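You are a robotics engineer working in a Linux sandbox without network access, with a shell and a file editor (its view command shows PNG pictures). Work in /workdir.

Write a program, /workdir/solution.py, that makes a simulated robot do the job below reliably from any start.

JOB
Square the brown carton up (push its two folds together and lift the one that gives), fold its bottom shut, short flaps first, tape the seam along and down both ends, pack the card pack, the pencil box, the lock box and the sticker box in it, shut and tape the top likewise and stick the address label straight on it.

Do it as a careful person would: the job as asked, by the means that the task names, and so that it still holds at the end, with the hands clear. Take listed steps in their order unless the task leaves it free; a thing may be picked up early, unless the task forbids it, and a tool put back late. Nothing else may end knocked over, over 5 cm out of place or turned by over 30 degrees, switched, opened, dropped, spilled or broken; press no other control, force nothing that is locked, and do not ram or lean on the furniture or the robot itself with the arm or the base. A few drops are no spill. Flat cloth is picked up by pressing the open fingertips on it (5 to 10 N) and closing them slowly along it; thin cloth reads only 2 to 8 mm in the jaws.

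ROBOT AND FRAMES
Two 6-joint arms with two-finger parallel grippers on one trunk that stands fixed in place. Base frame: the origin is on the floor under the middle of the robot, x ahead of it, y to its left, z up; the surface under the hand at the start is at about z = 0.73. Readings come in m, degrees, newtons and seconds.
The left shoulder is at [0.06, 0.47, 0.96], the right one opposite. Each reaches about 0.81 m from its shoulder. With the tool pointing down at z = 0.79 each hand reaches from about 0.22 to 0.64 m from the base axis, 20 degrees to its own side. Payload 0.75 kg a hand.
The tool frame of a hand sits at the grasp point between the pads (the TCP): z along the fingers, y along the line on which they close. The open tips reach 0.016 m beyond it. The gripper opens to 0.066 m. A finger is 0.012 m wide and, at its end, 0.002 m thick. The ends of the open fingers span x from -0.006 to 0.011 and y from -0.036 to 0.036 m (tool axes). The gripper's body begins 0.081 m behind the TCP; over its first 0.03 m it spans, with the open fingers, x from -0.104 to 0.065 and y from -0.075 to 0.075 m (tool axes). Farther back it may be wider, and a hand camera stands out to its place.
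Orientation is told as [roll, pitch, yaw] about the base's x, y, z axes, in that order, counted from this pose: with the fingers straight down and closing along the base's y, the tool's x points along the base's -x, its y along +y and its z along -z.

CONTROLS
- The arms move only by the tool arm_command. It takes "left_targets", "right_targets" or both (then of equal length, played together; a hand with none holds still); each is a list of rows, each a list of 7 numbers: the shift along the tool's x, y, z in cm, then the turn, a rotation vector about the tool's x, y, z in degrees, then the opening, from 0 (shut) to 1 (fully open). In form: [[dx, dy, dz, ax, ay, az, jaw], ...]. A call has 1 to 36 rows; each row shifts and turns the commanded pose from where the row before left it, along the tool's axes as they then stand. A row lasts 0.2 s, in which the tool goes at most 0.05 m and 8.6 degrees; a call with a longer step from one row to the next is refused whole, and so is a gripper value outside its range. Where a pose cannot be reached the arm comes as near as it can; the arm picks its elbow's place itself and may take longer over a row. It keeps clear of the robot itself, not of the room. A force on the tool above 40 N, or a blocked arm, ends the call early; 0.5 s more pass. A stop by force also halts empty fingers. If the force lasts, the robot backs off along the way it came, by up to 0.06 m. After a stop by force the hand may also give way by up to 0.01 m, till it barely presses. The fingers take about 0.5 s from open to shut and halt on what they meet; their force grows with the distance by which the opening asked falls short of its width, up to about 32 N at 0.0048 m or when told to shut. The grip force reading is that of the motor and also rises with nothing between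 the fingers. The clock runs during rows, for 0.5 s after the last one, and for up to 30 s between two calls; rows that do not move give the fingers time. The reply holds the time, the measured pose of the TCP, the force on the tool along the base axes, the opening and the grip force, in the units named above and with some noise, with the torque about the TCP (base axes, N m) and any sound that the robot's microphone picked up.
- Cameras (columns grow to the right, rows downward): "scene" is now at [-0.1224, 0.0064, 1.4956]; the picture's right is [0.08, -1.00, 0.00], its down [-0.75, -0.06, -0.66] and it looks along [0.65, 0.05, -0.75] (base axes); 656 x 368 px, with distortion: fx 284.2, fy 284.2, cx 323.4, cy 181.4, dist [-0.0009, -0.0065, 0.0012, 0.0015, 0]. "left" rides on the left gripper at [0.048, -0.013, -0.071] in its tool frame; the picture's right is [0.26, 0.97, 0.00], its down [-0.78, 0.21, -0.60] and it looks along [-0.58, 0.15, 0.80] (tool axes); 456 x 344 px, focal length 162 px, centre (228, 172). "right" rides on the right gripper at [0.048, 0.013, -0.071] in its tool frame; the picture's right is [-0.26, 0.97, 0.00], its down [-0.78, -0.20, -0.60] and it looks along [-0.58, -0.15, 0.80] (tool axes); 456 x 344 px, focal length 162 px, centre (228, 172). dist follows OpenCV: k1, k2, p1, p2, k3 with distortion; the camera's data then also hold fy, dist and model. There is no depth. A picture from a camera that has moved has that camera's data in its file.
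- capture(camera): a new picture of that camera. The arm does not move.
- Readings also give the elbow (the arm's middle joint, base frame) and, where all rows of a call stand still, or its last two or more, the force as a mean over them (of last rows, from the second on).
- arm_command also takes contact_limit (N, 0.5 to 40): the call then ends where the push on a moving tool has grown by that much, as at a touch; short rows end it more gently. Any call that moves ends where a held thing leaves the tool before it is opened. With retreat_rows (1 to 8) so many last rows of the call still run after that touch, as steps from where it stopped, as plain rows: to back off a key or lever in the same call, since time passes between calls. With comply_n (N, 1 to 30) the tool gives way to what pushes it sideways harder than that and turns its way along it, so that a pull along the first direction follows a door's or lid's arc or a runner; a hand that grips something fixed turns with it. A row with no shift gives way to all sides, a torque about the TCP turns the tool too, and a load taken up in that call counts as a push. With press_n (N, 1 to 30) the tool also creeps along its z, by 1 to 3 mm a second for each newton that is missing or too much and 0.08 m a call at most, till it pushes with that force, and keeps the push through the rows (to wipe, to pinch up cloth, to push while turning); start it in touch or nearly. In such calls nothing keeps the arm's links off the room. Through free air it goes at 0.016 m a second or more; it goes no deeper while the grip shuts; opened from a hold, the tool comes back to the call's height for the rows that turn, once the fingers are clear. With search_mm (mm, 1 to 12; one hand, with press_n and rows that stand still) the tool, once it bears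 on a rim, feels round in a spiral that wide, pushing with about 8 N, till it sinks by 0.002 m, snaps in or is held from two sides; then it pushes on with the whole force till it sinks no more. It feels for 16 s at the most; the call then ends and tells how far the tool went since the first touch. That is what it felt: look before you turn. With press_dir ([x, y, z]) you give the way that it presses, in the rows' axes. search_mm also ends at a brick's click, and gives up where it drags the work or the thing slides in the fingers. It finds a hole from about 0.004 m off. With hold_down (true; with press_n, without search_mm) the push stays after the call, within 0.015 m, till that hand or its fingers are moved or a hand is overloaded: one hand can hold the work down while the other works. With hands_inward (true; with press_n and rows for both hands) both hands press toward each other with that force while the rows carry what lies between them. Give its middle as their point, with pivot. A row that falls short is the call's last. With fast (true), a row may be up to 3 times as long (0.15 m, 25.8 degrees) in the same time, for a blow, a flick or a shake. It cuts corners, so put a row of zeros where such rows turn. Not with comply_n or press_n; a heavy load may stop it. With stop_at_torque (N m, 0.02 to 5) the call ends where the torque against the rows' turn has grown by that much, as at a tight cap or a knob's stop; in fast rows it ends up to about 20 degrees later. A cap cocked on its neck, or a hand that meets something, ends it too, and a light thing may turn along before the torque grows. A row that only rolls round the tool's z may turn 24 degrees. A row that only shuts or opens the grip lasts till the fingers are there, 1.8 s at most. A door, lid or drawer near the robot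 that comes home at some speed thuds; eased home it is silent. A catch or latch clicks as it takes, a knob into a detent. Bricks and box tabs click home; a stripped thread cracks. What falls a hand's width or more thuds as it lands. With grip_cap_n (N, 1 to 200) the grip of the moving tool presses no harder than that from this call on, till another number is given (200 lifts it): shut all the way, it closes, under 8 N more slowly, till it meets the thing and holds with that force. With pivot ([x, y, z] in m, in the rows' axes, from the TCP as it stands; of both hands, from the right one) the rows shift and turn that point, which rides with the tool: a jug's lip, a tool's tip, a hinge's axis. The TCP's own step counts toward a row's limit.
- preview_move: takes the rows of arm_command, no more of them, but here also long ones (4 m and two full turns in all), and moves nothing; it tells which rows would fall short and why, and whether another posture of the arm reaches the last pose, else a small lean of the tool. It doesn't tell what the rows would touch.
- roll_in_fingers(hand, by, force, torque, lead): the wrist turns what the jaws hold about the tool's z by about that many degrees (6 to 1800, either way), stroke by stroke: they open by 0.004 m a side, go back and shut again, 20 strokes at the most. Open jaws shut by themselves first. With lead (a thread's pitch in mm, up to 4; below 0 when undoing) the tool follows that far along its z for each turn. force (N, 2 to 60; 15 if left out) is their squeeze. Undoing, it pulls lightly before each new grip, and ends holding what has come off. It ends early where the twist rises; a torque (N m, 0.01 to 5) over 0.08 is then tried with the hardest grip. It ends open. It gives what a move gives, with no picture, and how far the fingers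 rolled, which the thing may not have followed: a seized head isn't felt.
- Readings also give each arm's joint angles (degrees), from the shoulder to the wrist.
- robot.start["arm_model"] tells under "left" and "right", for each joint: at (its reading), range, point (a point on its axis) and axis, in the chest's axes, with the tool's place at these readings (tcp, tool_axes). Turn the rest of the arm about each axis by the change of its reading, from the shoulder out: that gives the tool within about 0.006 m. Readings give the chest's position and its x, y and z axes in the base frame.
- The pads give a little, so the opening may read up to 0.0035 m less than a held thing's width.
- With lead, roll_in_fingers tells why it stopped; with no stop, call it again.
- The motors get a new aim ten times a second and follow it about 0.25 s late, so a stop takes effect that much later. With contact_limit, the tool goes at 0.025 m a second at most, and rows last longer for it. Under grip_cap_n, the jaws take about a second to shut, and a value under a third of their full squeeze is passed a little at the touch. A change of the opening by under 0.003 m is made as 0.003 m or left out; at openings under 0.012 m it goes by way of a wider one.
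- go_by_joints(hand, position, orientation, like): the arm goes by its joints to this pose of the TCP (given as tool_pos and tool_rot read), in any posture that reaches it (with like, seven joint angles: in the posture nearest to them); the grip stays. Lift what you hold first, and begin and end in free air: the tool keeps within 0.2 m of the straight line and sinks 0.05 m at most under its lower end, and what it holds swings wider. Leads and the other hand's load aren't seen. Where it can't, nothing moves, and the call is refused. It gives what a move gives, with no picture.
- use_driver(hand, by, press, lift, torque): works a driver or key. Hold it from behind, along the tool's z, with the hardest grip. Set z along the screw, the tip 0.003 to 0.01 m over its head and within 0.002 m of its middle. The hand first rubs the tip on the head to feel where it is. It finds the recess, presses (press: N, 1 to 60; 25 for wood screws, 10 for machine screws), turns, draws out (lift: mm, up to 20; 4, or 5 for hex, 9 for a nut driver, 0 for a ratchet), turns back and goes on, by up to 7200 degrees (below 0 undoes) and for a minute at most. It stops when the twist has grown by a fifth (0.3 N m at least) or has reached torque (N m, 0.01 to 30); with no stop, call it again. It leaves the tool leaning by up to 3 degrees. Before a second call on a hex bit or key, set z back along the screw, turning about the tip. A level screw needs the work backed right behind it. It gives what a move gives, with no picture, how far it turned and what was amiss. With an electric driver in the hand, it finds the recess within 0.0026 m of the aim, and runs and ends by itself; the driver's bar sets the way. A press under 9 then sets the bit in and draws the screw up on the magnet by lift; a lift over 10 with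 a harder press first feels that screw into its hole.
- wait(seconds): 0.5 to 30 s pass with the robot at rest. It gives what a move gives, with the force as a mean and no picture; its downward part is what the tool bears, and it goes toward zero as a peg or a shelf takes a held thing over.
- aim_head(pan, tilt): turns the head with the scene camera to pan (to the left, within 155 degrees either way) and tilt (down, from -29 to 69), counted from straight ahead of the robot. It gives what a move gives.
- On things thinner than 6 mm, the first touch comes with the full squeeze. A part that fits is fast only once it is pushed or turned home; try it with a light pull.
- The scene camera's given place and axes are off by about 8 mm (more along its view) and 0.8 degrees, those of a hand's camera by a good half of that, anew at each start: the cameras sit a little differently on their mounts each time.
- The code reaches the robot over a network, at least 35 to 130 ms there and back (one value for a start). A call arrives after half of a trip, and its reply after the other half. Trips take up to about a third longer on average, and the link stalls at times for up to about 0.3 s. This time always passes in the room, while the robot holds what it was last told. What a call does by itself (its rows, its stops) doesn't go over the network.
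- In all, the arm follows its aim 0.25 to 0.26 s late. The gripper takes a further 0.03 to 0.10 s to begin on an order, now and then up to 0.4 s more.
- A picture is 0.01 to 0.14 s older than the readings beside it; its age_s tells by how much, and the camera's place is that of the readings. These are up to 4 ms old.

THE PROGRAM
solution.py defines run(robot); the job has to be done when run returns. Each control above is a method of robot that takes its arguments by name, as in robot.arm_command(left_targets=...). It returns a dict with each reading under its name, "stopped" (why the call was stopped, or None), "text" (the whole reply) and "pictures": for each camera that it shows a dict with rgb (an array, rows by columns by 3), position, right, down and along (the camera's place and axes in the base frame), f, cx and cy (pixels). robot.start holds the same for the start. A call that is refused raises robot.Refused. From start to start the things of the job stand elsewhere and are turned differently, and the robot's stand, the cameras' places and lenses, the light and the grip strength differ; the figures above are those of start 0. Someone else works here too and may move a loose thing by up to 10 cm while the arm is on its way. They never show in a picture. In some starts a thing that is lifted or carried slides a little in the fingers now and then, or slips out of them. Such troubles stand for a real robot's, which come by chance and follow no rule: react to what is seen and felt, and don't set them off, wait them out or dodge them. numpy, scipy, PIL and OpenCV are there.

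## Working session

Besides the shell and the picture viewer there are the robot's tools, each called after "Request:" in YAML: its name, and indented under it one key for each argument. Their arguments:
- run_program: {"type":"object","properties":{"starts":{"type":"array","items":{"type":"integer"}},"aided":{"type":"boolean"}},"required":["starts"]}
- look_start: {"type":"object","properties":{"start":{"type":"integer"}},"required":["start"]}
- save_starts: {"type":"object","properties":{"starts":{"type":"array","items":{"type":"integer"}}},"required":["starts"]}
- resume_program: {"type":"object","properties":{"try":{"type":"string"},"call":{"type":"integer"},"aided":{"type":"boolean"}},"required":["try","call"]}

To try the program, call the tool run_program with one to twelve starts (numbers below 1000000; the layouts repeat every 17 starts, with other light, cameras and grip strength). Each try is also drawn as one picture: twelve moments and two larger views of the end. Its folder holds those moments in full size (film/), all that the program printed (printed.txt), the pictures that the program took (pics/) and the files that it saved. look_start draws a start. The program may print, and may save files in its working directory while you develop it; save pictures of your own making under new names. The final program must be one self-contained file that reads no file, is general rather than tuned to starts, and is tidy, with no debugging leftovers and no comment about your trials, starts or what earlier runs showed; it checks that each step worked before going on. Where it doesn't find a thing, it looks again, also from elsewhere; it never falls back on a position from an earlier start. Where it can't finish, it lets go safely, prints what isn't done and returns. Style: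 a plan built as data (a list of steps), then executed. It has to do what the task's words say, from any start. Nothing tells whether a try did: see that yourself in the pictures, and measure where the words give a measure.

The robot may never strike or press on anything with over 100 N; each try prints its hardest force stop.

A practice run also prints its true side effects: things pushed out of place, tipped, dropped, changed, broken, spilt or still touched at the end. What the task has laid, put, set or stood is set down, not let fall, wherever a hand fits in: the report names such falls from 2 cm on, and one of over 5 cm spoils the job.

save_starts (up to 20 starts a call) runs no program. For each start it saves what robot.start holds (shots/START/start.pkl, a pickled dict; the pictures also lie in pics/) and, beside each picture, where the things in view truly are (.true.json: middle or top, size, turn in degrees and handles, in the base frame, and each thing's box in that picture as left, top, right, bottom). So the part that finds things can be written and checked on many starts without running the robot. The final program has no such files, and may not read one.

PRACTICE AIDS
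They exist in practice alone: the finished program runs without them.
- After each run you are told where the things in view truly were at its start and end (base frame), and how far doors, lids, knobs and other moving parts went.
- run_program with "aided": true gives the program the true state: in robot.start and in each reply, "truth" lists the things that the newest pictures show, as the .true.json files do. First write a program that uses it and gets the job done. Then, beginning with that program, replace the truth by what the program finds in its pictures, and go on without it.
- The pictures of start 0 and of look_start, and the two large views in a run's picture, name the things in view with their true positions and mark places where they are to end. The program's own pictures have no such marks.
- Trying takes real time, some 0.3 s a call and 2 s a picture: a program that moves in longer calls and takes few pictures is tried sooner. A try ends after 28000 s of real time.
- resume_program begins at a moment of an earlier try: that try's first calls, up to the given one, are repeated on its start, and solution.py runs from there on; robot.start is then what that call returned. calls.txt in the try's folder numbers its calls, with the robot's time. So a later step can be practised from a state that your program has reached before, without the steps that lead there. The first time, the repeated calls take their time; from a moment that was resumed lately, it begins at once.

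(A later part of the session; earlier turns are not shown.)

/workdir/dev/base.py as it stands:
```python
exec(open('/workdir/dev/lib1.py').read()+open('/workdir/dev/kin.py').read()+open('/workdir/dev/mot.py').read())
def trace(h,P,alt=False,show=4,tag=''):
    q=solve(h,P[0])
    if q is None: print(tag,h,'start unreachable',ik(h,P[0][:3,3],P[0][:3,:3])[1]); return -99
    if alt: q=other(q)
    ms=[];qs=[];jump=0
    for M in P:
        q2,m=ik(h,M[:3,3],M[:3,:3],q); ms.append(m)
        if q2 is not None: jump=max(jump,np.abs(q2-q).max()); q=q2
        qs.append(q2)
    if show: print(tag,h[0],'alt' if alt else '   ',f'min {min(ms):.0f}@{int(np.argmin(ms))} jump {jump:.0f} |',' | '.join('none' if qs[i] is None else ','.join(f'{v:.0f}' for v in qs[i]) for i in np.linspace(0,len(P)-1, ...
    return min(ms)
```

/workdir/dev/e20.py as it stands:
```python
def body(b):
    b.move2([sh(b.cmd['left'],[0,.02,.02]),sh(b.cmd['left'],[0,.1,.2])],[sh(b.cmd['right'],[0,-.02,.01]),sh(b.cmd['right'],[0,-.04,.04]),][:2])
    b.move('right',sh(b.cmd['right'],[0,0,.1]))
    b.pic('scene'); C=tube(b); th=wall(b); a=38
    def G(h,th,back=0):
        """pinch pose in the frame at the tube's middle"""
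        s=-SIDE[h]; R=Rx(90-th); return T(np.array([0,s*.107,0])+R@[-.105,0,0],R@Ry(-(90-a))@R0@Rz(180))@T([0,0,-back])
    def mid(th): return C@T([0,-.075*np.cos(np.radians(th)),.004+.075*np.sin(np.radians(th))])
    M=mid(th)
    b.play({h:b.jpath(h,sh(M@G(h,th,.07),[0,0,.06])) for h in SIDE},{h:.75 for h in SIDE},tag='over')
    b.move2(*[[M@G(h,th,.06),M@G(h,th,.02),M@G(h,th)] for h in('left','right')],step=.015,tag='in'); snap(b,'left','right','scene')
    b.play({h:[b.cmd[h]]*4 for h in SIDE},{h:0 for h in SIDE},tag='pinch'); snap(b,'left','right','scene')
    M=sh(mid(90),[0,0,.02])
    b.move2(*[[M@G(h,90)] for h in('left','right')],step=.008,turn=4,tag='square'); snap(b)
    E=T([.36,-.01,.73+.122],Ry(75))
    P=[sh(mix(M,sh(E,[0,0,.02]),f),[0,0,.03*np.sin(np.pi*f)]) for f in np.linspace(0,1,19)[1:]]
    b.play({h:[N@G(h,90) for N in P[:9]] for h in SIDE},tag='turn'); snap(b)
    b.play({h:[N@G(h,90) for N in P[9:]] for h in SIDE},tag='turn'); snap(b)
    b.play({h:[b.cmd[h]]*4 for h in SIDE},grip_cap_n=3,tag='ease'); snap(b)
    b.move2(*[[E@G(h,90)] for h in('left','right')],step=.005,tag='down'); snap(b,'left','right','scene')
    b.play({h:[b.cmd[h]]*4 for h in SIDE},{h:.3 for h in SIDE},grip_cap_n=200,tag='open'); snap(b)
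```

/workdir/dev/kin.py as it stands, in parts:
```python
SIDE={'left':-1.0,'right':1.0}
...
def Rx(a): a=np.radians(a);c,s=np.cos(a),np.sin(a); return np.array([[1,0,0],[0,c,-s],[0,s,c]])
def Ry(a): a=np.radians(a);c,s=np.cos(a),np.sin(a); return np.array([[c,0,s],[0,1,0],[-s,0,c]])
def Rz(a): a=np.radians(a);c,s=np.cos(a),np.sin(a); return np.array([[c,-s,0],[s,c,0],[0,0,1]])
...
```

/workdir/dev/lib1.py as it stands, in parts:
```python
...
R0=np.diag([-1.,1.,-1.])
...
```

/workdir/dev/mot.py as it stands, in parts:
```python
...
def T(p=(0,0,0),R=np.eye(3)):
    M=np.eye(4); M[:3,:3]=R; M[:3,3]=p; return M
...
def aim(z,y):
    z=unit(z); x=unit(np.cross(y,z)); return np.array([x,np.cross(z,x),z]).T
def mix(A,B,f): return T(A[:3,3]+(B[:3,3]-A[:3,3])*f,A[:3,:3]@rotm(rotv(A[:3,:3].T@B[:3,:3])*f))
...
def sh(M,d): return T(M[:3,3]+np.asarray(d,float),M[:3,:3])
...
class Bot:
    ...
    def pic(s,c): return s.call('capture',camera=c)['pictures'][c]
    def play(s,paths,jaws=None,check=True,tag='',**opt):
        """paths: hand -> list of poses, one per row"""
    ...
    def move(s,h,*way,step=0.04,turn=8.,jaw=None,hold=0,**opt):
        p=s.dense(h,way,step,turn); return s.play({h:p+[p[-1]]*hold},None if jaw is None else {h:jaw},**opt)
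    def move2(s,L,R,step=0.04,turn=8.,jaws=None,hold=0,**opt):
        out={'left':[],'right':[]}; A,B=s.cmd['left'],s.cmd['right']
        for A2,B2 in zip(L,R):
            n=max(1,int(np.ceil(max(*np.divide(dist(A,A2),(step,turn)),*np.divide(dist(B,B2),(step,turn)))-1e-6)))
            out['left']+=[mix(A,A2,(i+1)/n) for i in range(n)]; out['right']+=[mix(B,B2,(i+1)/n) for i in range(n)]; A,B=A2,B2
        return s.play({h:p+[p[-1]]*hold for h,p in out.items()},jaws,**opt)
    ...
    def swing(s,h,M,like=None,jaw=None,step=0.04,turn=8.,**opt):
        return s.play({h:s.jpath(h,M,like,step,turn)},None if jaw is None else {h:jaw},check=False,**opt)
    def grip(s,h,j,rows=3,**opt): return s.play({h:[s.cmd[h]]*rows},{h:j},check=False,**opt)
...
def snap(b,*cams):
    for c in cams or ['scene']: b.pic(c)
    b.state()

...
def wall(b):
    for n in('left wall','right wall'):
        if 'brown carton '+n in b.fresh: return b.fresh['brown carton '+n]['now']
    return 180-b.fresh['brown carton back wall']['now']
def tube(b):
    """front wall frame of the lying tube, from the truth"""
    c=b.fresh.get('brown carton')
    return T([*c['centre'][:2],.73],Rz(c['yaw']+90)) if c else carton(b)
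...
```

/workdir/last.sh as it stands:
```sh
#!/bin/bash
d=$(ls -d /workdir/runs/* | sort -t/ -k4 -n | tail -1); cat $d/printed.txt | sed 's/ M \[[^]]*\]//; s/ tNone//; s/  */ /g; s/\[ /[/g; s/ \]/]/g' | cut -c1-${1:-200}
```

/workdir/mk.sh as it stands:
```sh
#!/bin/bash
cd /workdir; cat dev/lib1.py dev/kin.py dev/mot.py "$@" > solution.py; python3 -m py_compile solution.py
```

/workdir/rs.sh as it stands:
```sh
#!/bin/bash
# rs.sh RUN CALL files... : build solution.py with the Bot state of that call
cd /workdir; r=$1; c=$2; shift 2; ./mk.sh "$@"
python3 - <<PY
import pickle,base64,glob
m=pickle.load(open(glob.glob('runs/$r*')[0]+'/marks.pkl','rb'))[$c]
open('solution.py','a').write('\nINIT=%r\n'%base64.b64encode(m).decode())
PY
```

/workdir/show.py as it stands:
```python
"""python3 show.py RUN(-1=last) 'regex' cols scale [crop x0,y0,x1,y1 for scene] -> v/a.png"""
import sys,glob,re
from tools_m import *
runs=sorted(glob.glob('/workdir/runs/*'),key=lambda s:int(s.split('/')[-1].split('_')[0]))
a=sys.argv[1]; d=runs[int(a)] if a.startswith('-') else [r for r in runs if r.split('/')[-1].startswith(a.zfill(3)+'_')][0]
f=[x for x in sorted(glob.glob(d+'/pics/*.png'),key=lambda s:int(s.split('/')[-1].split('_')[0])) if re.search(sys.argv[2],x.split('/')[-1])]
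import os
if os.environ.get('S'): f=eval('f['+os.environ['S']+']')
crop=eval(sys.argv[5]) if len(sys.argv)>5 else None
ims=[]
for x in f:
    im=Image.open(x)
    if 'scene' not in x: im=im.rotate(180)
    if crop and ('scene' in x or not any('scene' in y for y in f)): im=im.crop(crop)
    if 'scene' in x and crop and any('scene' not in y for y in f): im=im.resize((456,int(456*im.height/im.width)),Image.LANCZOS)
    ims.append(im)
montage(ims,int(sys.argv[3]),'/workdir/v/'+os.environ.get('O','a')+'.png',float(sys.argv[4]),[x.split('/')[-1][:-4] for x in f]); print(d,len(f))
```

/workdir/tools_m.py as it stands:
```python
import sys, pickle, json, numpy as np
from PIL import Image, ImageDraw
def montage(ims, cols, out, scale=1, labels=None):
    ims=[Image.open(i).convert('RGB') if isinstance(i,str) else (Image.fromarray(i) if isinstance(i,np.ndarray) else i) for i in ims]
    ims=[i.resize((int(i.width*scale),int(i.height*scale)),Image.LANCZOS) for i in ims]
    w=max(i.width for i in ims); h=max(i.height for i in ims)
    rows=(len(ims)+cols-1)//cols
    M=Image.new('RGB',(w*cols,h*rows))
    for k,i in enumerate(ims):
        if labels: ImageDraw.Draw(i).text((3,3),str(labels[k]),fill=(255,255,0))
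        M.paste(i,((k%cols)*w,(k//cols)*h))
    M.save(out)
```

View /workdir/v/a.png

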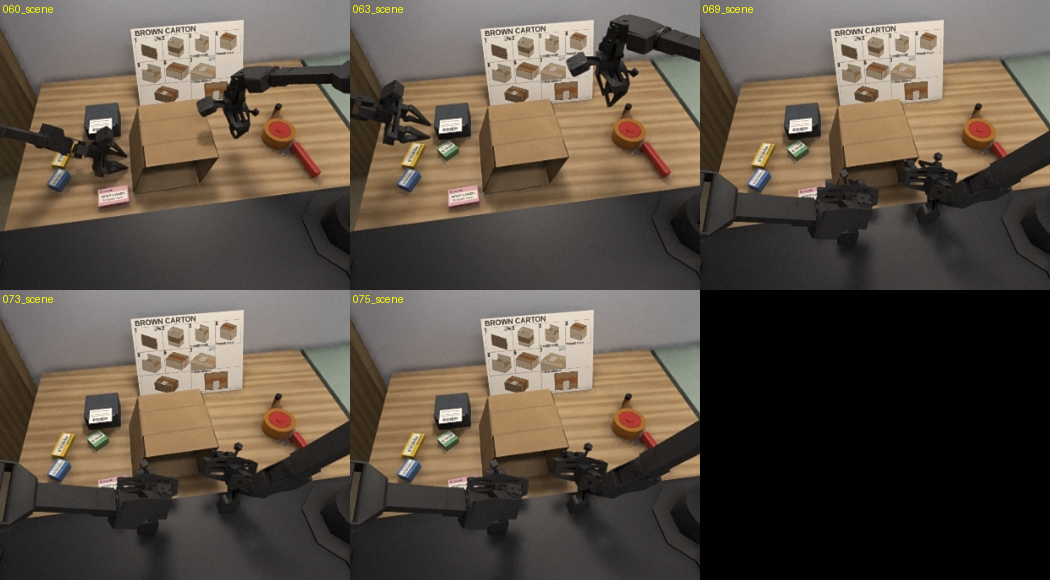

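```bash
cd /workdir; cat > /tmp/a.py <<'E'
exec(open('/workdir/dev/base.py').read())
for x0,y0 in((.412,-.064),(.44,-.12),(.45,-.19)):
 for a,psi,lean in((38,0,90),(45,0,80),(38,20,80),(30,30,80),(45,20,80)):
   for h in SIDE:
    s=-SIDE[h]
    def G(th,back=0): R=Rx(90-th); return T([0,s*.107,0],R)@T([-.042,0,0],Rz(-s*psi))@T([-.063,0,0],Ry(-(90-a))@R0)@T([0,0,-back])
    M=T([x0,y0,.805]); E=T([.39,-.01,.87],Ry(80))
    P=[M@G(lean,.04),M@G(lean),M@G(85)]+[mix(sh(M,[0,0,.02]),E,f)@G(90) for f in np.linspace(0,1,12)]
    trace(h,P,tag=f'{x0},{y0} a{a} p{psi} l{lean}')
E
python3 /tmp/a.py; python3 -c "
import pickle
s=pickle.load(open('/workdir/shots/0/start.pkl','rb'))
for j in s['arm_model']['right']['joints'] if 'joints' in s['arm_model']['right'] else s['arm_model']['right']: print(j)"
```

```text
0.412,-0.064 a38 p0 l90 l     min 13@14 jump 12 | 82,36,101,-66,59,127 | 76,32,99,-58,53,115 | 59,24,84,-8,68,62 | 43,44,43,20,113,47
0.412,-0.064 a38 p0 l90 r     min 15@2 jump 18 | 79,21,131,-79,52,144 | 71,17,127,-71,45,128 | 54,13,100,-8,62,58 | 41,40,51,19,110,44
0.412,-0.064 a45 p0 l80 l     min 5@14 jump 13 | 80,38,92,-53,64,106 | 74,31,98,-49,51,105 | 57,26,80,-1,74,57 | 41,50,35,26,121,50
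0.412,-0.064 a45 p0 l80 r     min 9@14 jump 18 | 74,15,136,-84,40,152 | 68,16,125,-60,41,116 | 52,16,96,-1,68,52 | 40,45,44,24,117,46
0.412,-0.064 a38 p20 l80 l     min 29@3 jump 23 | 79,27,115,-76,46,115 | 71,23,117,-80,33,120 | 53,14,100,6,49,36 | 36,32,67,30,95,27
0.412,-0.064 a38 p20 l80 r     min -164@12 jump 38 | 69,17,152,-132,48,-179 | 63,10,141,-106,29,-218 | 46,5,113,9,46,-333 | 34,29,72,30,95,-336
0.412,-0.064 a30 p30 l80 l     min 19@0 jump 47 | 76,24,127,-104,42,135 | 69,22,126,-117,32,149 | 50,9,112,13,32,22 | 33,23,83,35,81,15
0.412,-0.064 a30 p30 l80 r     min -44@6 jump 74 | 62,28,158,-153,70,-168 | 58,12,149,-145,37,-189 | 42,1,123,-159,-31,-172 | 31,21,86,-146,-81,-167
0.412,-0.064 a45 p20 l80 l     min 23@14 jump 21 | 76,26,111,-63,44,101 | 69,22,114,-62,30,102 | 51,17,95,11,57,31 | 35,37,61,33,103,27
0.412,-0.064 a45 p20 l80 r     min -4@0 jump 38 | 64,11,150,-130,35,174 | 60,8,138,-86,22,120 | 44,9,108,13,55,23 | 33,34,66,32,103,25
0.44,-0.12 a38 p0 l90 l     min 13@14 jump 10 | 80,44,83,-62,61,116 | 75,40,83,-54,57,106 | 60,29,75,-8,72,62 | 43,44,43,20,113,47
0.44,-0.12 a38 p0 l90 r     min 5@0 jump 22 | 70,17,141,-91,48,151 | 63,13,135,-81,39,132 | 51,11,103,-7,61,54 | 41,40,51,19,110,44
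0.44,-0.12 a45 p0 l80 l     min 5@14 jump 10 | 78,47,72,-50,69,97 | 73,40,81,-45,56,97 | 57,32,70,-1,77,58 | 41,50,35,26,121,50
0.44,-0.12 a45 p0 l80 r     min 1@0 jump 23 | 64,10,145,-99,36,159 | 59,11,133,-68,35,117 | 48,14,99,-1,67,49 | 40,45,44,24,117,46
0.44,-0.12 a38 p20 l80 l     min 30@1 jump 19 | 77,35,99,-70,47,104 | 70,31,103,-70,34,108 | 53,19,93,5,51,37 | 36,32,67,30,95,27
0.44,-0.12 a38 p20 l80 r     min -166@11 jump 55 | 53,15,159,-152,51,-172 | 51,7,147,-125,25,-207 | 41,4,115,10,46,-338 | 34,29,72,30,95,-336
0.44,-0.12 a30 p30 l80 l     min 31@3 jump 37 | 74,31,112,-98,40,123 | 68,29,113,-107,29,137 | 51,13,106,12,34,24 | 33,23,83,35,81,15
0.44,-0.12 a30 p30 l80 r     min -17@0 jump 18 | 41,29,163,-174,77,-169 | 43,9,153,-166,37,-181 | 37,-0,125,-155,-33,-180 | 31,21,86,-146,-81,-167
0.44,-0.12 a45 p20 l80 l     min 23@14 jump 18 | 75,34,95,-57,46,90 | 68,30,99,-53,33,90 | 52,22,88,10,60,33 | 35,37,61,33,103,27
0.44,-0.12 a45 p20 l80 r     min -168@10 jump 57 | 49,8,157,-153,35,-176 | 49,5,143,-103,16,-232 | 40,7,110,13,55,-342 | 33,34,66,32,103,-335
0.45,-0.19 a38 p0 l90 l     min 5@2 jump 9 | 80,58,56,-57,69,103 | 75,53,59,-49,65,96 | 61,36,64,-8,77,62 | 43,44,43,20,113,47
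0.45,-0.19 a38 p0 l90 r     min -7@0 jump 27 | 61,12,153,-107,46,161 | 54,7,145,-94,35,139 | 47,8,108,-7,59,50 | 41,40,51,19,110,44
0.45,-0.19 a45 p0 l80 l     min 0@1 jump 10 | 79,66,34,-46,82,83 | 74,53,56,-40,66,89 | 59,39,58,-1,83,59 | 41,50,35,26,121,50
0.45,-0.19 a45 p0 l80 r     min -10@0 jump 30 | 51,4,156,-120,33,170 | 50,5,143,-79,29,121 | 44,10,104,-1,65,45 | 40,45,44,24,117,46
0.45,-0.19 a38 p20 l80 l     min 20@1 jump 15 | 77,45,78,-61,51,91 | 72,40,84,-59,39,95 | 55,24,85,4,54,40 | 36,32,67,30,95,27
0.45,-0.19 a38 p20 l80 r     min -51@5 jump 86 | 29,15,167,-177,57,-169 | 37,2,154,-153,23,-191 | 37,1,118,-168,-46,-164 | 34,29,72,-150,-95,-156
0.45,-0.19 a30 p30 l80 l     min 24@1 jump 27 | 76,40,94,-85,40,108 | 70,37,97,-91,29,120 | 54,18,99,10,36,28 | 33,23,83,35,81,15
0.45,-0.19 a30 p30 l80 r     min -21@0 jump 83 | 9,31,167,157,82,-178 | 25,7,159,171,40,-173 | 32,-3,128,28,34,-8 | 31,21,86,34,81,13
0.45,-0.19 a45 p20 l80 l     min 19@1 jump 14 | 76,46,73,-50,54,80 | 70,40,81,-44,40,81 | 53,27,79,10,63,35 | 35,37,61,33,103,27
0.45,-0.19 a45 p20 l80 r     min -48@4 jump 76 | 27,6,164,178,38,-167 | 35,0,150,223,11,-209 | 35,5,113,194,-55,-167 | 33,34,66,212,-103,-155
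at
range
point
axis
slides
tcp
tool_axes
```

```bash
cd /workdir; sed -i 's/\[2,146\]/[2,158]/' dev/kin.py; sed -i 's/R@Ry(-(90-a))@R0@Rz(180))@T/R@Ry(-(90-a))@R0)@T/; s/M=mid(th)$/M=mid(th); th=85/; s/G(h,th,.07)/G(h,th,.05)/; s/M@G(h,th,.06),/M@G(h,th,.045),/; s/{h:.75 for h in SIDE}/{h:.9 for h in SIDE}/' dev/e20.py; ./rs.sh 019 47 dev/e20.py
```

```text
(no output)
```

Request:
resume_program:
  try: "019_start12"
  call: 47
  aided: true

```text
start 12: the program ran to its end; ended at 102 s after 26 calls; force stops 0; side effects: none; picture: runs/032_start12/film.png
truly, at the start (base frame, m): card pack middle [0.282, 0.125, 0.742], turned -87.0 degrees; brown carton inside top [0.347, -0.075, 0.808], turned -90.0 degrees; pencil box middle [0.469, 0.301, 0.739], turned 163.0 degrees; lock box middle [0.365, 0.3, 0.746], turned 152.0 degrees; sticker box middle [0.468, 0.176, 0.744], turned 128.0 degrees; address label middle [0.53, 0.16, 0.806], turned -90.0 degrees; brown carton left bottom flap middle [0.307, -0.045, 0.738], turned to 0.0 degrees (shut 90.0, open 0.0); brown carton front bottom flap middle [0.303, -0.075, 0.732], turned to 0.0 degrees (shut 90.0, open 0.0); brown carton left wall middle [0.387, -0.045, 0.738], turned to 2.0 degrees (shut 90.0, open 0.0); brown carton back bottom flap middle [0.303, -0.225, 0.741], turned to 0.0 degrees (shut 90.0, open 0.0); brown carton back wall middle [0.387, -0.225, 0.741], turned to 178.0 degrees (shut 90.0, open 0.0); brown carton left top flap middle [0.467, -0.045, 0.738], turned to 0.0 degrees (shut 90.0, open 0.0); brown carton front top flap middle [0.471, -0.075, 0.732], turned to 0.0 degrees (shut 90.0, open 0.0); label feeder middle [0.583, 0.16, 0.767], turned -90.0 degrees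; brown carton back top flap middle [0.471, -0.225, 0.741], turned to 0.0 degrees (shut 90.0, open 0.0)
truly, at the end (base frame, m): brown carton middle [0.459, -0.008, 0.732], turned -89.0 degrees; card pack middle [0.28, 0.148, 0.742], turned -76.0 degrees; pencil box middle [0.469, 0.301, 0.739], turned 163.0 degrees; lock box middle [0.365, 0.3, 0.746], turned 152.0 degrees; sticker box middle [0.471, 0.181, 0.744], turned 128.0 degrees; address label middle [0.53, 0.16, 0.806], turned -90.0 degrees; brown carton back bottom flap middle [0.377, -0.089, 0.857], turned to 9.0 degrees (shut 90.0, open 0.0); brown carton left bottom flap middle [0.377, 0.057, 0.798], turned to 0.9 degrees (shut 90.0, open 0.0); brown carton back wall middle [0.461, -0.087, 0.863], turned to 121.7 degrees (shut 90.0, open 0.0); brown carton right bottom flap middle [0.382, -0.158, 0.795], turned to -3.8 degrees (shut 90.0, open 0.0); brown carton left wall middle [0.457, 0.059, 0.799], turned to 58.3 degrees (shut 90.0, open 0.0); brown carton front bottom flap middle [0.375, -0.01, 0.732], turned to 1.0 degrees (shut 90.0, open 0.0); brown carton back top flap middle [0.544, -0.085, 0.863], turned to 0.0 degrees (shut 90.0, open 0.0); brown carton left top flap middle [0.537, 0.06, 0.798], turned to 1.1 degrees (shut 90.0, open 0.0); label feeder middle [0.583, 0.16, 0.767], turned -90.0 degrees; red tape gun middle [0.406, -0.476, 0.759], turned 10.0 degrees
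truly, parts that move: brown carton left bottom flap turns from 90 (shut) to 0 (open) degrees: 0 at the start, 0 to 0.9 on the way, 0.9 at the end; brown carton front bottom flap turns from 90 (shut) to 0 (open) degrees: 0 at the start, 0 to 1.2 on the way, 1 at the end; brown carton left wall turns from 90 (shut) to 0 (open) degrees: 2 at the start, 2 to 70.8 on the way, 58.3 at the end; brown carton back bottom flap turns from 90 (shut) to 0 (open) degrees: 0 at the start, 0 to 27.1 on the way, 9 at the end; brown carton back wall turns from 90 (shut) to 0 (open) degrees: 178 at the start, 109.2 to 178 on the way, 121.7 at the end; brown carton left top flap turns from 90 (shut) to 0 (open) degrees: 0 at the start, 0 to 1.1 on the way, 1.1 at the end; brown carton front top flap turns from 90 (shut) to 0 (open) degrees: 0 at the start, 0 to 0.8 on the way, 0.8 at the end; brown carton back top flap turns from 90 (shut) to 0 (open) degrees: 0 at the start, 0 to 0 on the way, 0 at the end
-5 F -7,7,-2 gap 0.0 q 46,33,63,17,101,48
#66 98s ease r at 310,-120,993 err -23,-3,20 F -4,-6,-1 gap 0.0 q 47,25,71,17,100,48
   TRUE  BBF=9 LW=58 RBF=-4 carton[0.459, -0.008, 0.732] y-89.0 t0 inside[0.419, -0.009, 0.808] y-89.0 t
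#68 100s down l at 334,99,952 err 1,2,-1 F 0,-1,3 gap 0.0 q 46,33,65,17,98,47
#68 100s down r at 311,-118,978 err -22,-1,25 F 1,2,2 gap 0.0 q 47,25,73,17,96,46
   TRUE  BBF=9 LW=58 RBF=-4 carton[0.459, -0.008, 0.732] y-89.0 t0
#72 102s open l at 334,100,950 err 1,3,-3 F 1,-2,2 gap 20.0 q 46,33,65,17,97,47
#72 102s open r at 312,-119,976 err -21,-2,23 F -0,-2,1 gap 20.0 q 47,25,73,17,96,46
   TRUE  BBF=9 LW=58 RBF=-4 carton[0.459, -0.008, 0.732] y-89.0 t0
real 36
```

```bash
cd /workdir; ./last.sh 220; S=2: python3 show.py -1 'scene' 4 1.0 '[150,40,500,330]'
```

```text
#48 77s l at 399,193,929 err 0,-0,-4 F 3,-1,-2 gap 45.9 q 20,13,114,63,54,-111
#48 77s r at 393,-302,901 err 1,1,-7 F 1,2,-2 gap 45.9 q 26,10,108,1,62,-62
#49 79s r at 392,-304,998 err 0,-1,-10 F -0,2,-4 gap 45.9 q 26,4,97,1,80,-63
#51 84s over l at 268,42,896 err 2,3,0 F -1,6,1 gap 58.8 q 83,30,95,-58,69,111
#51 84s over r at 276,-174,899 err 6,1,3 F 0,2,2 gap 58.8 q 78,7,133,-75,52,137
 SHORT left row 6 (row 6: the arm would meet the robot's body; short by 0.009 m and 0.0 degrees)
#52 86s in l at 273,37,837 err 0,0,0 F -0,-0,4 gap 58.8 q 83,38,96,-62,64,119
#52 86s in r at 293,-178,835 err -16,-7,30 F -5,-8,16 gap 59.2 q 76,20,134,-87,50,154
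 TRUE BBF=27 LW=50 RBF=-18 carton[0.421, -0.005, 0.735] y-91.0 t4 inside[0.387, -0.004, 0.814] y-91.0 t
#56 88s pinch l at 273,37,836 err 0,0,-0 F -2,1,5 gap 0.0 q 83,38,96,-62,64,120
#56 88s pinch r at 291,-175,826 err -19,-4,21 F -1,-2,1 gap 0.0 q 76,21,134,-88,49,154
 TRUE BBF=9 LW=58 RBF=-4 carton[0.459, -0.008, 0.732] y-89.0 t0 inside[0.419, -0.009, 0.808] y-89.0 t
#60 91s square l at 305,71,818 err -0,4,-11 F 0,-7,-3 gap 0.0 q 78,35,105,-69,56,129
#60 91s square r at 291,-155,843 err -18,-8,14 F 0,-1,-4 gap 0.0 q 77,21,127,-77,52,138
 TRUE BBF=9 LW=58 RBF=-4 carton[0.459, -0.008, 0.732] y-89.0 t0 inside[0.419, -0.009, 0.808] y-89.0 t
#62 94s turn l at 300,88,930 err -2,6,-15 F -1,0,-4 gap 0.0 q 64,18,92,-14,66,70
#62 94s turn r at 280,-136,962 err -24,-4,18 F -2,-3,-1 gap 0.0 q 63,6,103,-14,65,68
 TRUE BBF=9 LW=58 RBF=-4 carton[0.459, -0.008, 0.732] y-89.0 t0 inside[0.419, -0.009, 0.808] y-89.0 t
#64 96s turn l at 333,101,968 err 0,4,-5 F -7,5,-2 gap 0.0 q 46,33,63,17,101,48
#64 96s turn r at 310,-121,994 err -23,-4,20 F -6,-6,-3 gap 0.0 q 47,25,71,17,100,48
 TRUE BBF=9 LW=58 RBF=-4 carton[0.459, -0.008, 0.732] y-89.0 t0 inside[0.419, -0.009, 0.808] y-89.0 t
#66 98s ease l at 333,101,968 err 0,4,-5 F -7,7,-2 gap 0.0 q 46,33,63,17,101,48
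#66 98s ease r at 310,-120,993 err -23,-3,20 F -4,-6,-1 gap 0.0 q 47,25,71,17,100,48
 TRUE BBF=9 LW=58 RBF=-4 carton[0.459, -0.008, 0.732] y-89.0 t0 inside[0.419, -0.009, 0.808] y-89.0 t
#68 100s down l at 334,99,952 err 1,2,-1 F 0,-1,3 gap 0.0 q 46,33,65,17,98,47
#68 100s down r at 311,-118,978 err -22,-1,25 F 1,2,2 gap 0.0 q 47,25,73,17,96,46
 TRUE BBF=9 LW=58 RBF=-4 carton[0.459, -0.008, 0.732] y-89.0 t0
#72 102s open l at 334,100,950 err 1,3,-3 F 1,-2,2 gap 20.0 q 46,33,65,17,97,47
#72 102s open r at 312,-119,976 err -21,-2,23 F -0,-2,1 gap 20.0 q 47,25,73,17,96,46
 TRUE BBF=9 LW=58 RBF=-4 carton[0.459, -0.008, 0.732] y-89.0 t0
real 36 
/workdir/runs/032_start12 8
```

View /workdir/v/a.png

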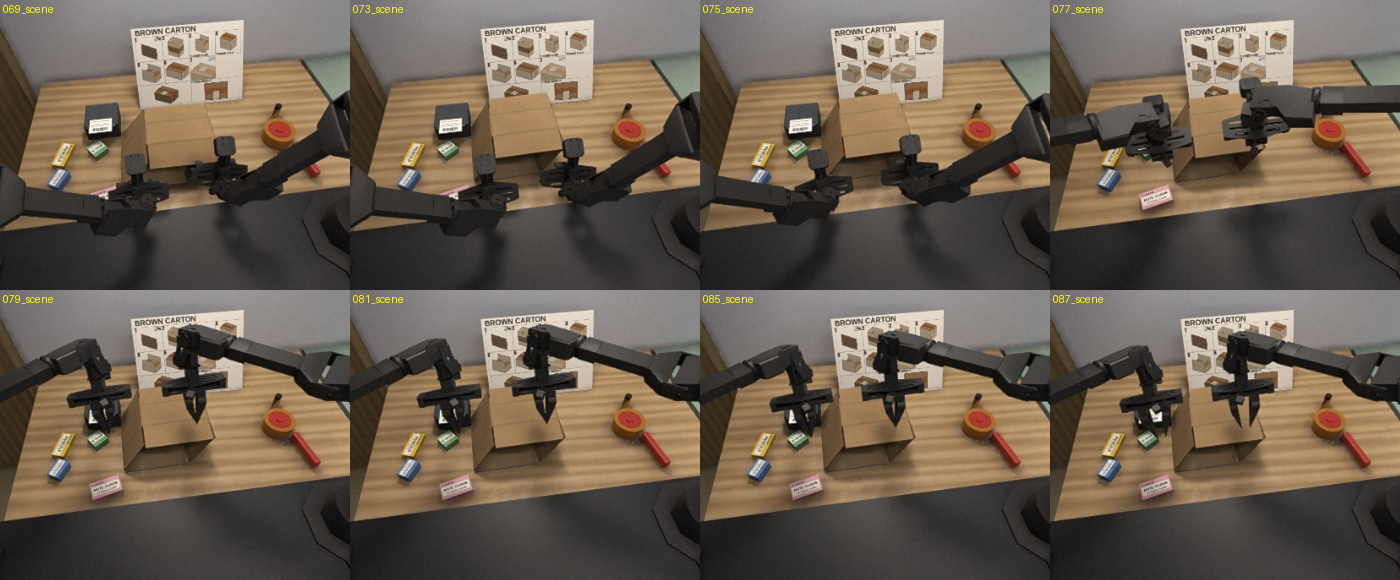

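```bash
cd /workdir
cat >> dev/kin.py <<'E'
HULL=np.array([[x,y,z] for x,ys,zs in((.065,(-.03,.03),(-.055,-.09)),(-.104,(-.025,.025),(-.089,-.12)),(.02,(-.075,.075),(-.081,-.111)),(-.02,(-.075,.075),(-.081,-.111)),(.035,(-.035,.035),(-.14,-.2)),(-.035,(-.035,.035),(-.14,-.2))) for y in ys for z in zs])
def plate(M):
    P=HULL@M[:3,:3].T+M[:3,3]; return np.maximum(P[:,0]-.185,P[:,2]-.86).min()
E
sed -i "s/jump {jump:.0f} |'/jump {jump:.0f} plate {min(map(plate,P))*1000:.0f} low {min(app(M,HULL)[:,2].min() for M in P)*1000-730:.0f} |'/" dev/base.py
cat > /tmp/a.py <<'E'
exec(open('/workdir/dev/base.py').read())
h='right'
for x0,y0 in((.40,-.064),(.40,-.21)):
 for a,psi in((30,0),(30,25),(40,0),(40,25),(45,15)):
  for fl in(1,-1):
    G=lambda a:Ry(a)@Rz(psi)@aim(X,-Z*fl)
    A=T([x0-.115,y0,.885],G(a)); E=T([.467,-.02,.97],G(90))
    P=[A@T([0,0,-.045]),A]+[mix(sh(A,[0,0,.05]),sh(E,[0,0,.03]),f) for f in np.linspace(0,1,12)]+[E]
    trace(h,P,tag=f'{x0},{y0} a{a} p{psi} f{fl}')
E
python3 /tmp/a.py
```

```text
0.4,-0.064 a30 p0 f1 r     min -28@13 jump 20 plate 1 low 131 | 88,25,106,-68,69,37 | 75,21,97,-56,62,14 | 58,32,62,-19,75,-28 | none
0.4,-0.064 a30 p0 f-1 r     min -44@11 jump 20 plate 1 low 131 | 88,25,106,-68,69,-143 | 75,21,97,-56,62,-166 | 58,32,62,-19,75,-208 | none
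0.4,-0.064 a30 p25 f1 r     min 16@13 jump 20 plate 1 low 123 | 84,13,131,-101,48,63 | 70,10,117,-79,30,32 | 52,19,86,-0,42,-43 | 42,43,45,19,76,-50
0.4,-0.064 a30 p25 f-1 r     min -55@14 jump 20 plate 1 low 123 | 84,13,131,-101,48,-117 | 70,10,117,-79,30,-148 | 52,19,86,-0,42,-223 | 42,43,45,19,76,-230
0.4,-0.064 a40 p0 f1 r     min -28@13 jump 23 plate 20 low 150 | 85,21,105,-58,64,26 | 73,20,94,-46,61,4 | 57,34,58,-16,78,-31 | none
0.4,-0.064 a40 p0 f-1 r     min -44@11 jump 23 plate 20 low 150 | 85,21,105,-58,64,-154 | 73,20,94,-46,61,-176 | 57,34,58,-16,78,-211 | none
0.4,-0.064 a40 p25 f1 r     min 16@13 jump 17 plate 9 low 139 | 80,9,129,-90,37,53 | 67,9,114,-58,27,14 | 51,20,84,4,46,-45 | 42,43,45,19,76,-50
0.4,-0.064 a40 p25 f-1 r     min -55@14 jump 17 plate 9 low 139 | 80,9,129,-90,37,-127 | 67,9,114,-58,27,-166 | 51,20,84,4,46,-225 | 42,43,45,19,76,-230
0.4,-0.064 a45 p15 f1 r     min -10@13 jump 18 plate 24 low 154 | 80,11,119,-65,44,31 | 69,12,105,-43,41,2 | 53,25,74,-4,60,-38 | 44,55,19,11,95,-44
0.4,-0.064 a45 p15 f-1 r     min -49@12 jump 18 plate 24 low 154 | 80,11,119,-65,44,-149 | 69,12,105,-43,41,-178 | 53,25,74,-4,60,-218 | 44,55,19,11,95,-224
0.4,-0.21 a30 p0 f1 r     min -28@13 jump 19 plate 1 low 131 | 87,5,140,-74,64,50 | 70,3,124,-62,53,20 | 55,22,78,-19,68,-30 | none
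0.4,-0.21 a30 p0 f-1 r     min -44@11 jump 19 plate 1 low 131 | 87,5,140,-74,64,-130 | 70,3,124,-62,53,-160 | 55,22,78,-19,68,-210 | none
0.4,-0.21 a30 p25 f1 r     min -2@0 jump 30 plate 1 low 123 | 78,-6,160,-115,49,77 | 60,-8,140,-94,23,43 | 47,12,97,4,39,-50 | 42,43,45,19,76,-50
0.4,-0.21 a30 p25 f-1 r     min -58@11 jump 30 plate 1 low 123 | 78,-6,160,-115,49,-103 | 60,-8,140,-94,23,-137 | 47,12,97,4,39,-230 | 42,43,45,19,76,-230
0.4,-0.21 a40 p0 f1 r     min -28@13 jump 19 plate 20 low 150 | 82,-1,137,-65,57,36 | 67,1,121,-50,51,7 | 54,24,75,-15,71,-32 | none
0.4,-0.21 a40 p0 f-1 r     min -45@11 jump 19 plate 20 low 150 | 82,-1,137,-65,57,-144 | 67,1,121,-50,51,-173 | 54,24,75,-15,71,-212 | none
0.4,-0.21 a40 p25 f1 r     min 1@0 jump 28 plate 9 low 139 | 71,-14,157,-106,32,63 | 56,-9,136,-63,17,13 | 46,13,95,8,42,-52 | 42,43,45,19,76,-50
0.4,-0.21 a40 p25 f-1 r     min -58@10 jump 28 plate 9 low 139 | 71,-14,157,-106,32,-117 | 56,-9,136,-63,17,-167 | 46,13,95,8,42,-232 | 42,43,45,19,76,-230
0.4,-0.21 a45 p15 f1 r     min -10@13 jump 25 plate 24 low 154 | 74,-12,148,-74,37,37 | 60,-6,129,-45,31,-2 | 49,17,86,-2,55,-42 | 44,55,19,11,95,-44
0.4,-0.21 a45 p15 f-1 r     min -51@11 jump 25 plate 24 low 154 | 74,-12,148,-74,37,-143 | 60,-6,129,-45,31,-182 | 49,17,86,-2,55,-222 | 44,55,19,11,95,-224
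```

```bash
cd /workdir; cat > dev/e21.py <<'E'
def body(b):
    b.move2([sh(b.cmd['left'],[0,.02,.02]),sh(b.cmd['left'],[0,.15,.2])],[sh(b.cmd['right'],[0,-.02,.01]),sh(b.cmd['right'],[0,-.04,.04])])
    b.move('right',sh(b.cmd['right'],[0,0,.1]))
    b.pic('scene'); C=tube(b); th=np.radians(wall(b)); a=36
    G=lambda a:Ry(a)@Rz(25)@aim(X,-Z)
    P=C@T([-.122+.012,-.15*np.cos(th)-.01,.004+.15*np.sin(th)+.008],G(a)); back=sh(P,[-.028,0,0])
    b.swing('right',sh(back,[0,0,.06]),jaw=1,tag='over'); b.move('right',back,P,step=.012,tag='in'); snap(b,'right','scene')
    b.grip('right',0,tag='pinch'); snap(b,'right','scene')
    U=sh(P,[0,0,.09]); b.move('right',U,step=.015,tag='lift'); snap(b)
    E=T([.39+.077,-.03,.73+.122+.110],G(90)); Eu=sh(E,[0,0,.03])
    b.move('right',sh(mix(U,Eu,.5),[0,0,.02]),turn=5,tag='turn'); snap(b); b.move('right',Eu,turn=5,tag='turn'); snap(b)
    b.move('right',E,step=.008,tag='down'); snap(b)
    b.grip('right',.5); snap(b); b.move('right',sh(E,[0,-.02,.045]),step=.015,tag='off'); snap(b)
    print([(n,t.get('centre'),t.get('now')) for n,t in b.fresh.items() if 'carton' in n])
E
./rs.sh 019 47 dev/e21.py
```

```text
(no output)
```

Request:
resume_program:
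  try: "019_start12"
  call: 47
  aided: true

```text
start 12: the program ran to its end; ended at 98 s after 22 calls; force stops 0; side effects: parcel back bottom is still touched; picture: runs/033_start12/film.png
truly, at the start (base frame, m): card pack middle [0.282, 0.125, 0.742], turned -87.0 degrees; brown carton inside top [0.347, -0.075, 0.808], turned -90.0 degrees; pencil box middle [0.469, 0.301, 0.739], turned 163.0 degrees; lock box middle [0.365, 0.3, 0.746], turned 152.0 degrees; sticker box middle [0.468, 0.176, 0.744], turned 128.0 degrees; address label middle [0.53, 0.16, 0.806], turned -90.0 degrees; brown carton left bottom flap middle [0.307, -0.045, 0.738], turned to 0.0 degrees (shut 90.0, open 0.0); brown carton front bottom flap middle [0.303, -0.075, 0.732], turned to 0.0 degrees (shut 90.0, open 0.0); brown carton left wall middle [0.387, -0.045, 0.738], turned to 2.0 degrees (shut 90.0, open 0.0); brown carton back bottom flap middle [0.303, -0.225, 0.741], turned to 0.0 degrees (shut 90.0, open 0.0); brown carton back wall middle [0.387, -0.225, 0.741], turned to 178.0 degrees (shut 90.0, open 0.0); brown carton left top flap middle [0.467, -0.045, 0.738], turned to 0.0 degrees (shut 90.0, open 0.0); brown carton front top flap middle [0.471, -0.075, 0.732], turned to 0.0 degrees (shut 90.0, open 0.0); label feeder middle [0.583, 0.16, 0.767], turned -90.0 degrees; brown carton back top flap middle [0.471, -0.225, 0.741], turned to 0.0 degrees (shut 90.0, open 0.0)
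truly, at the end (base frame, m): brown carton middle [0.39, -0.051, 0.829], turned -91.0 degrees; card pack middle [0.28, 0.146, 0.742], turned -76.0 degrees; brown carton inside top [0.43, -0.052, 0.905], turned -91.0 degrees; pencil box middle [0.469, 0.301, 0.739], turned 163.0 degrees; lock box middle [0.365, 0.3, 0.746], turned 152.0 degrees; sticker box middle [0.471, 0.182, 0.744], turned 126.0 degrees; address label middle [0.53, 0.16, 0.806], turned -90.0 degrees; brown carton back bottom flap middle [0.47, -0.081, 0.987], turned to -9.6 degrees (shut 90.0, open 0.0); brown carton back wall middle [0.513, -0.082, 0.915], turned to 101.0 degrees (shut 90.0, open 0.0); brown carton left bottom flap middle [0.407, 0.04, 0.938], turned to 1.4 degrees (shut 90.0, open 0.0); brown carton right bottom flap middle [0.403, -0.173, 0.937], turned to -0.0 degrees (shut 90.0, open 0.0); brown carton left wall middle [0.453, 0.04, 0.872], turned to 79.0 degrees (shut 90.0, open 0.0); brown carton front bottom flap middle [0.342, -0.051, 0.898], turned to 1.0 degrees (shut 90.0, open 0.0); brown carton right wall middle [0.449, -0.173, 0.872], turned to 79.0 degrees (shut 90.0, open 0.0); brown carton back top flap middle [0.561, -0.083, 0.847], turned to 0.0 degrees (shut 90.0, open 0.0); brown carton left top flap middle [0.499, 0.039, 0.807], turned to 0.9 degrees (shut 90.0, open 0.0)
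truly, parts that move: brown carton left bottom flap turns from 90 (shut) to 0 (open) degrees: 0 at the start, 0 to 1.5 on the way, 1.4 at the end; brown carton front bottom flap turns from 90 (shut) to 0 (open) degrees: 0 at the start, 0 to 1.1 on the way, 1 at the end; brown carton left wall turns from 90 (shut) to 0 (open) degrees: 2 at the start, 2 to 100.3 on the way, 79 at the end; brown carton back bottom flap turns from 90 (shut) to 0 (open) degrees: 0 at the start, -24.5 to 0 on the way, -9.6 at the end; brown carton back wall turns from 90 (shut) to 0 (open) degrees: 178 at the start, 79.7 to 178 on the way, 101 at the end; brown carton left top flap turns from 90 (shut) to 0 (open) degrees: 0 at the start, 0 to 1 on the way, 0.9 at the end; brown carton front top flap turns from 90 (shut) to 0 (open) degrees: 0 at the start, 0 to 7.2 on the way, 7.2 at the end; brown carton back top flap turns from 90 (shut) to 0 (open) degrees: 0 at the start, 0 to 0 on the way, 0 at the end
.829] y-91.0 t55 inside[0.43, -0.052, 0.905] y-91.0 t
[('brown carton', [0.39, -0.051, 0.829], None), ('brown carton inside', None, None), ('brown carton back bottom flap', [0.47, -0.081, 0.987], -9.6), ('brown carton back wall', [0.513, -0.082, 0.915], 101.0), ('brown carton left bottom flap', [0.407, 0.04, 0.938], 1.4), ('brown carton right bottom flap', [0.403, -0.173, 0.937], -0.0), ('brown carton left wall', [0.453, 0.04, 0.872], 79.0), ('brown carton front bottom flap', [0.342, -0.051, 0.897], 1.0), ('brown carton right wall', [0.449, -0.173, 0.872], 79.0), ('brown carton back top flap', [0.561, -0.083, 0.847], 0.0), ('brown carton left top flap', [0.499, 0.039, 0.807], 0.9)]
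real 39
```

```bash
cd /workdir; ./last.sh 220; S=2: python3 show.py -1 'scene' 4 1.0 '[150,40,500,330]'
```

```text
#48 78s l at 398,242,931 err -0,-1,-3 F 3,-1,-2 gap 45.9 q 12,10,118,61,59,-116
#48 78s r at 393,-301,901 err 1,2,-7 F 1,2,-2 gap 45.9 q 27,10,108,1,62,-62
#49 79s r at 392,-304,998 err 0,-1,-10 F 0,0,-3 gap 45.9 q 26,4,97,1,80,-63
#51 82s over r at 280,-100,941 err 5,-1,-2 F 1,5,-2 gap 65.9 q 76,4,130,-92,38,49
#52 84s in r at 306,-102,885 err 3,-3,1 F -3,-4,1 gap 65.9 q 70,14,132,-113,36,69
 TRUE LW=71 carton[0.412, -0.038, 0.732] y-89.0 t0
#55 86s pinch r at 310,-101,886 err 6,-2,3 F -2,-5,2 gap 3.3 q 70,14,131,-114,37,69
 TRUE BBF=-22 FTF=3 LBF=2 LW=54 carton[0.418, -0.01, 0.736] y-94.0 t4 inside[0.384, -0.007, 0.815] y-94.0 t
#58 88s lift r at 309,-104,964 err 6,-5,-10 F -0,-0,-4 gap 2.2 q 70,1,127,-88,33,38
 TRUE BBF=-9 FTF=2 LBF=2 LW=64 carton[0.361, -0.046, 0.785] y-94.0 t25 inside[0.357, -0.041, 0.871] y-94.0 t
#60 90s turn r at 390,-67,1012 err 4,-2,9 F -4,-5,3 gap 3.3 q 52,10,95,-7,38,-40
 TRUE BBF=-17 LBF=2 LW=80 carton[0.371, -0.044, 0.805] y-95.0 t39 inside[0.389, -0.042, 0.889] y-95.0 t
#62 92s turn r at 482,-34,1018 err 15,-5,26 F -2,-4,10 gap 4.1 q 40,40,42,19,78,-51
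 TRUE BBF=-24 LBF=2 LW=99 carton[0.395, -0.051, 0.824] y-94.0 t55 inside[0.435, -0.054, 0.9] y-94.0 t
#64 94s down r at 488,-31,1016 err 21,-1,54 F 12,8,29 gap 4.1 q 40,38,46,20,72,-52
 TRUE BBF=-19 LBF=2 LW=100 carton[0.398, -0.051, 0.827] y-94.0 t58 inside[0.442, -0.054, 0.901] y-94.0 t
#66 96s r at 478,-33,974 err 11,-3,12 F 3,1,8 gap 33.3 q 40,41,49,20,73,-52
 TRUE BBF=-6 LW=96 carton[0.394, -0.051, 0.824] y-94.0 t56 inside[0.435, -0.054, 0.9] y-94.0 t
#68 98s off r at 470,-50,992 err 3,0,-15 F 4,4,-0 gap 32.9 q 39,39,48,20,79,-52
 TRUE BBF=-10 LW=79 carton[0.39, -0.051, 0.829] y-91.0 t55 inside[0.43, -0.052, 0.905] y-91.0 t
[('brown carton', [0.39, -0.051, 0.829], None), ('brown carton inside', None, None), ('brown carton back bottom flap', [0.47, -0.081, 0.987], -9.6), ('brown carton back wall', [0.513, -0.082, 0.915], 101.0), ('brown cart
real 39 
/workdir/runs/033_start12 8
```

View /workdir/v/a.png

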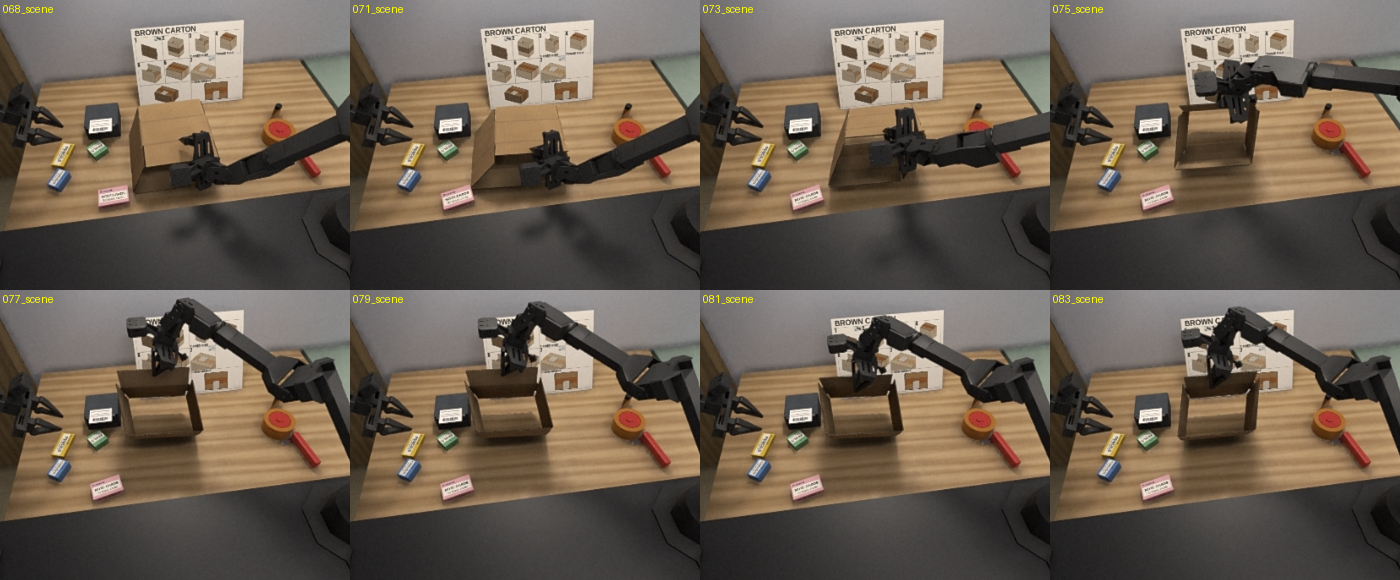

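```bash
cd /workdir; cat > dev/e21.py <<'E'
def body(b):
    b.move2([sh(b.cmd['left'],[0,.02,.02]),sh(b.cmd['left'],[0,.15,.2])],[sh(b.cmd['right'],[0,-.02,.01]),sh(b.cmd['right'],[0,-.04,.04])])
    b.move('right',sh(b.cmd['right'],[0,0,.1]))
    b.pic('scene'); C=tube(b); th=np.radians(wall(b)); a=30
    G=lambda a:Ry(a)@Rz(25)@aim(X,-Z)
    P=C@T([-.122+.012,-.15*np.cos(th)-.005,.004+.15*np.sin(th)+.010],G(a)); back=sh(P,[-.028,0,0])
    b.swing('right',sh(back,[0,0,.06]),jaw=1,tag='over'); b.move('right',back,P,step=.012,tag='in'); snap(b,'right','scene')
    b.play({'right':[sh(P,[0,0,z]) for z in(.004,.008,.014,.02,.026)]},{'right':0},tag='pinch'); snap(b,'right','scene')
    y=P[1,3]; x=P[0,3]
    b.move('right',T([x+.01,y,.97],G(38)),T([x+.02,y,1.01],G(58)),T([x+.03,y+.02,1.05],G(80)),step=.015,turn=5,tag='lift'); snap(b)
    b.move('right',T([.385,-.03,1.03],G(110)),turn=5,step=.015,tag='turn'); snap(b)
    arc=lambda t,a:T(np.array([.312,-.03,.735])+Ry(t-90)@[.155,0,.232],G(a))
    b.move('right',arc(74,110),step=.008,tag='down'); snap(b)
    b.move('right',arc(82,100),arc(90,92),step=.008,turn=3,tag='arc'); snap(b)
    b.grip('right',.6); snap(b); b.move('right',sh(b.cmd['right'],[0,-.02,.065]),step=.015,tag='off'); snap(b)
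    print([(n,t.get('centre'),t.get('now')) for n,t in b.fresh.items() if 'carton' in n])
E
./rs.sh 019 47 dev/e21.py
```

```text
(no output)
```

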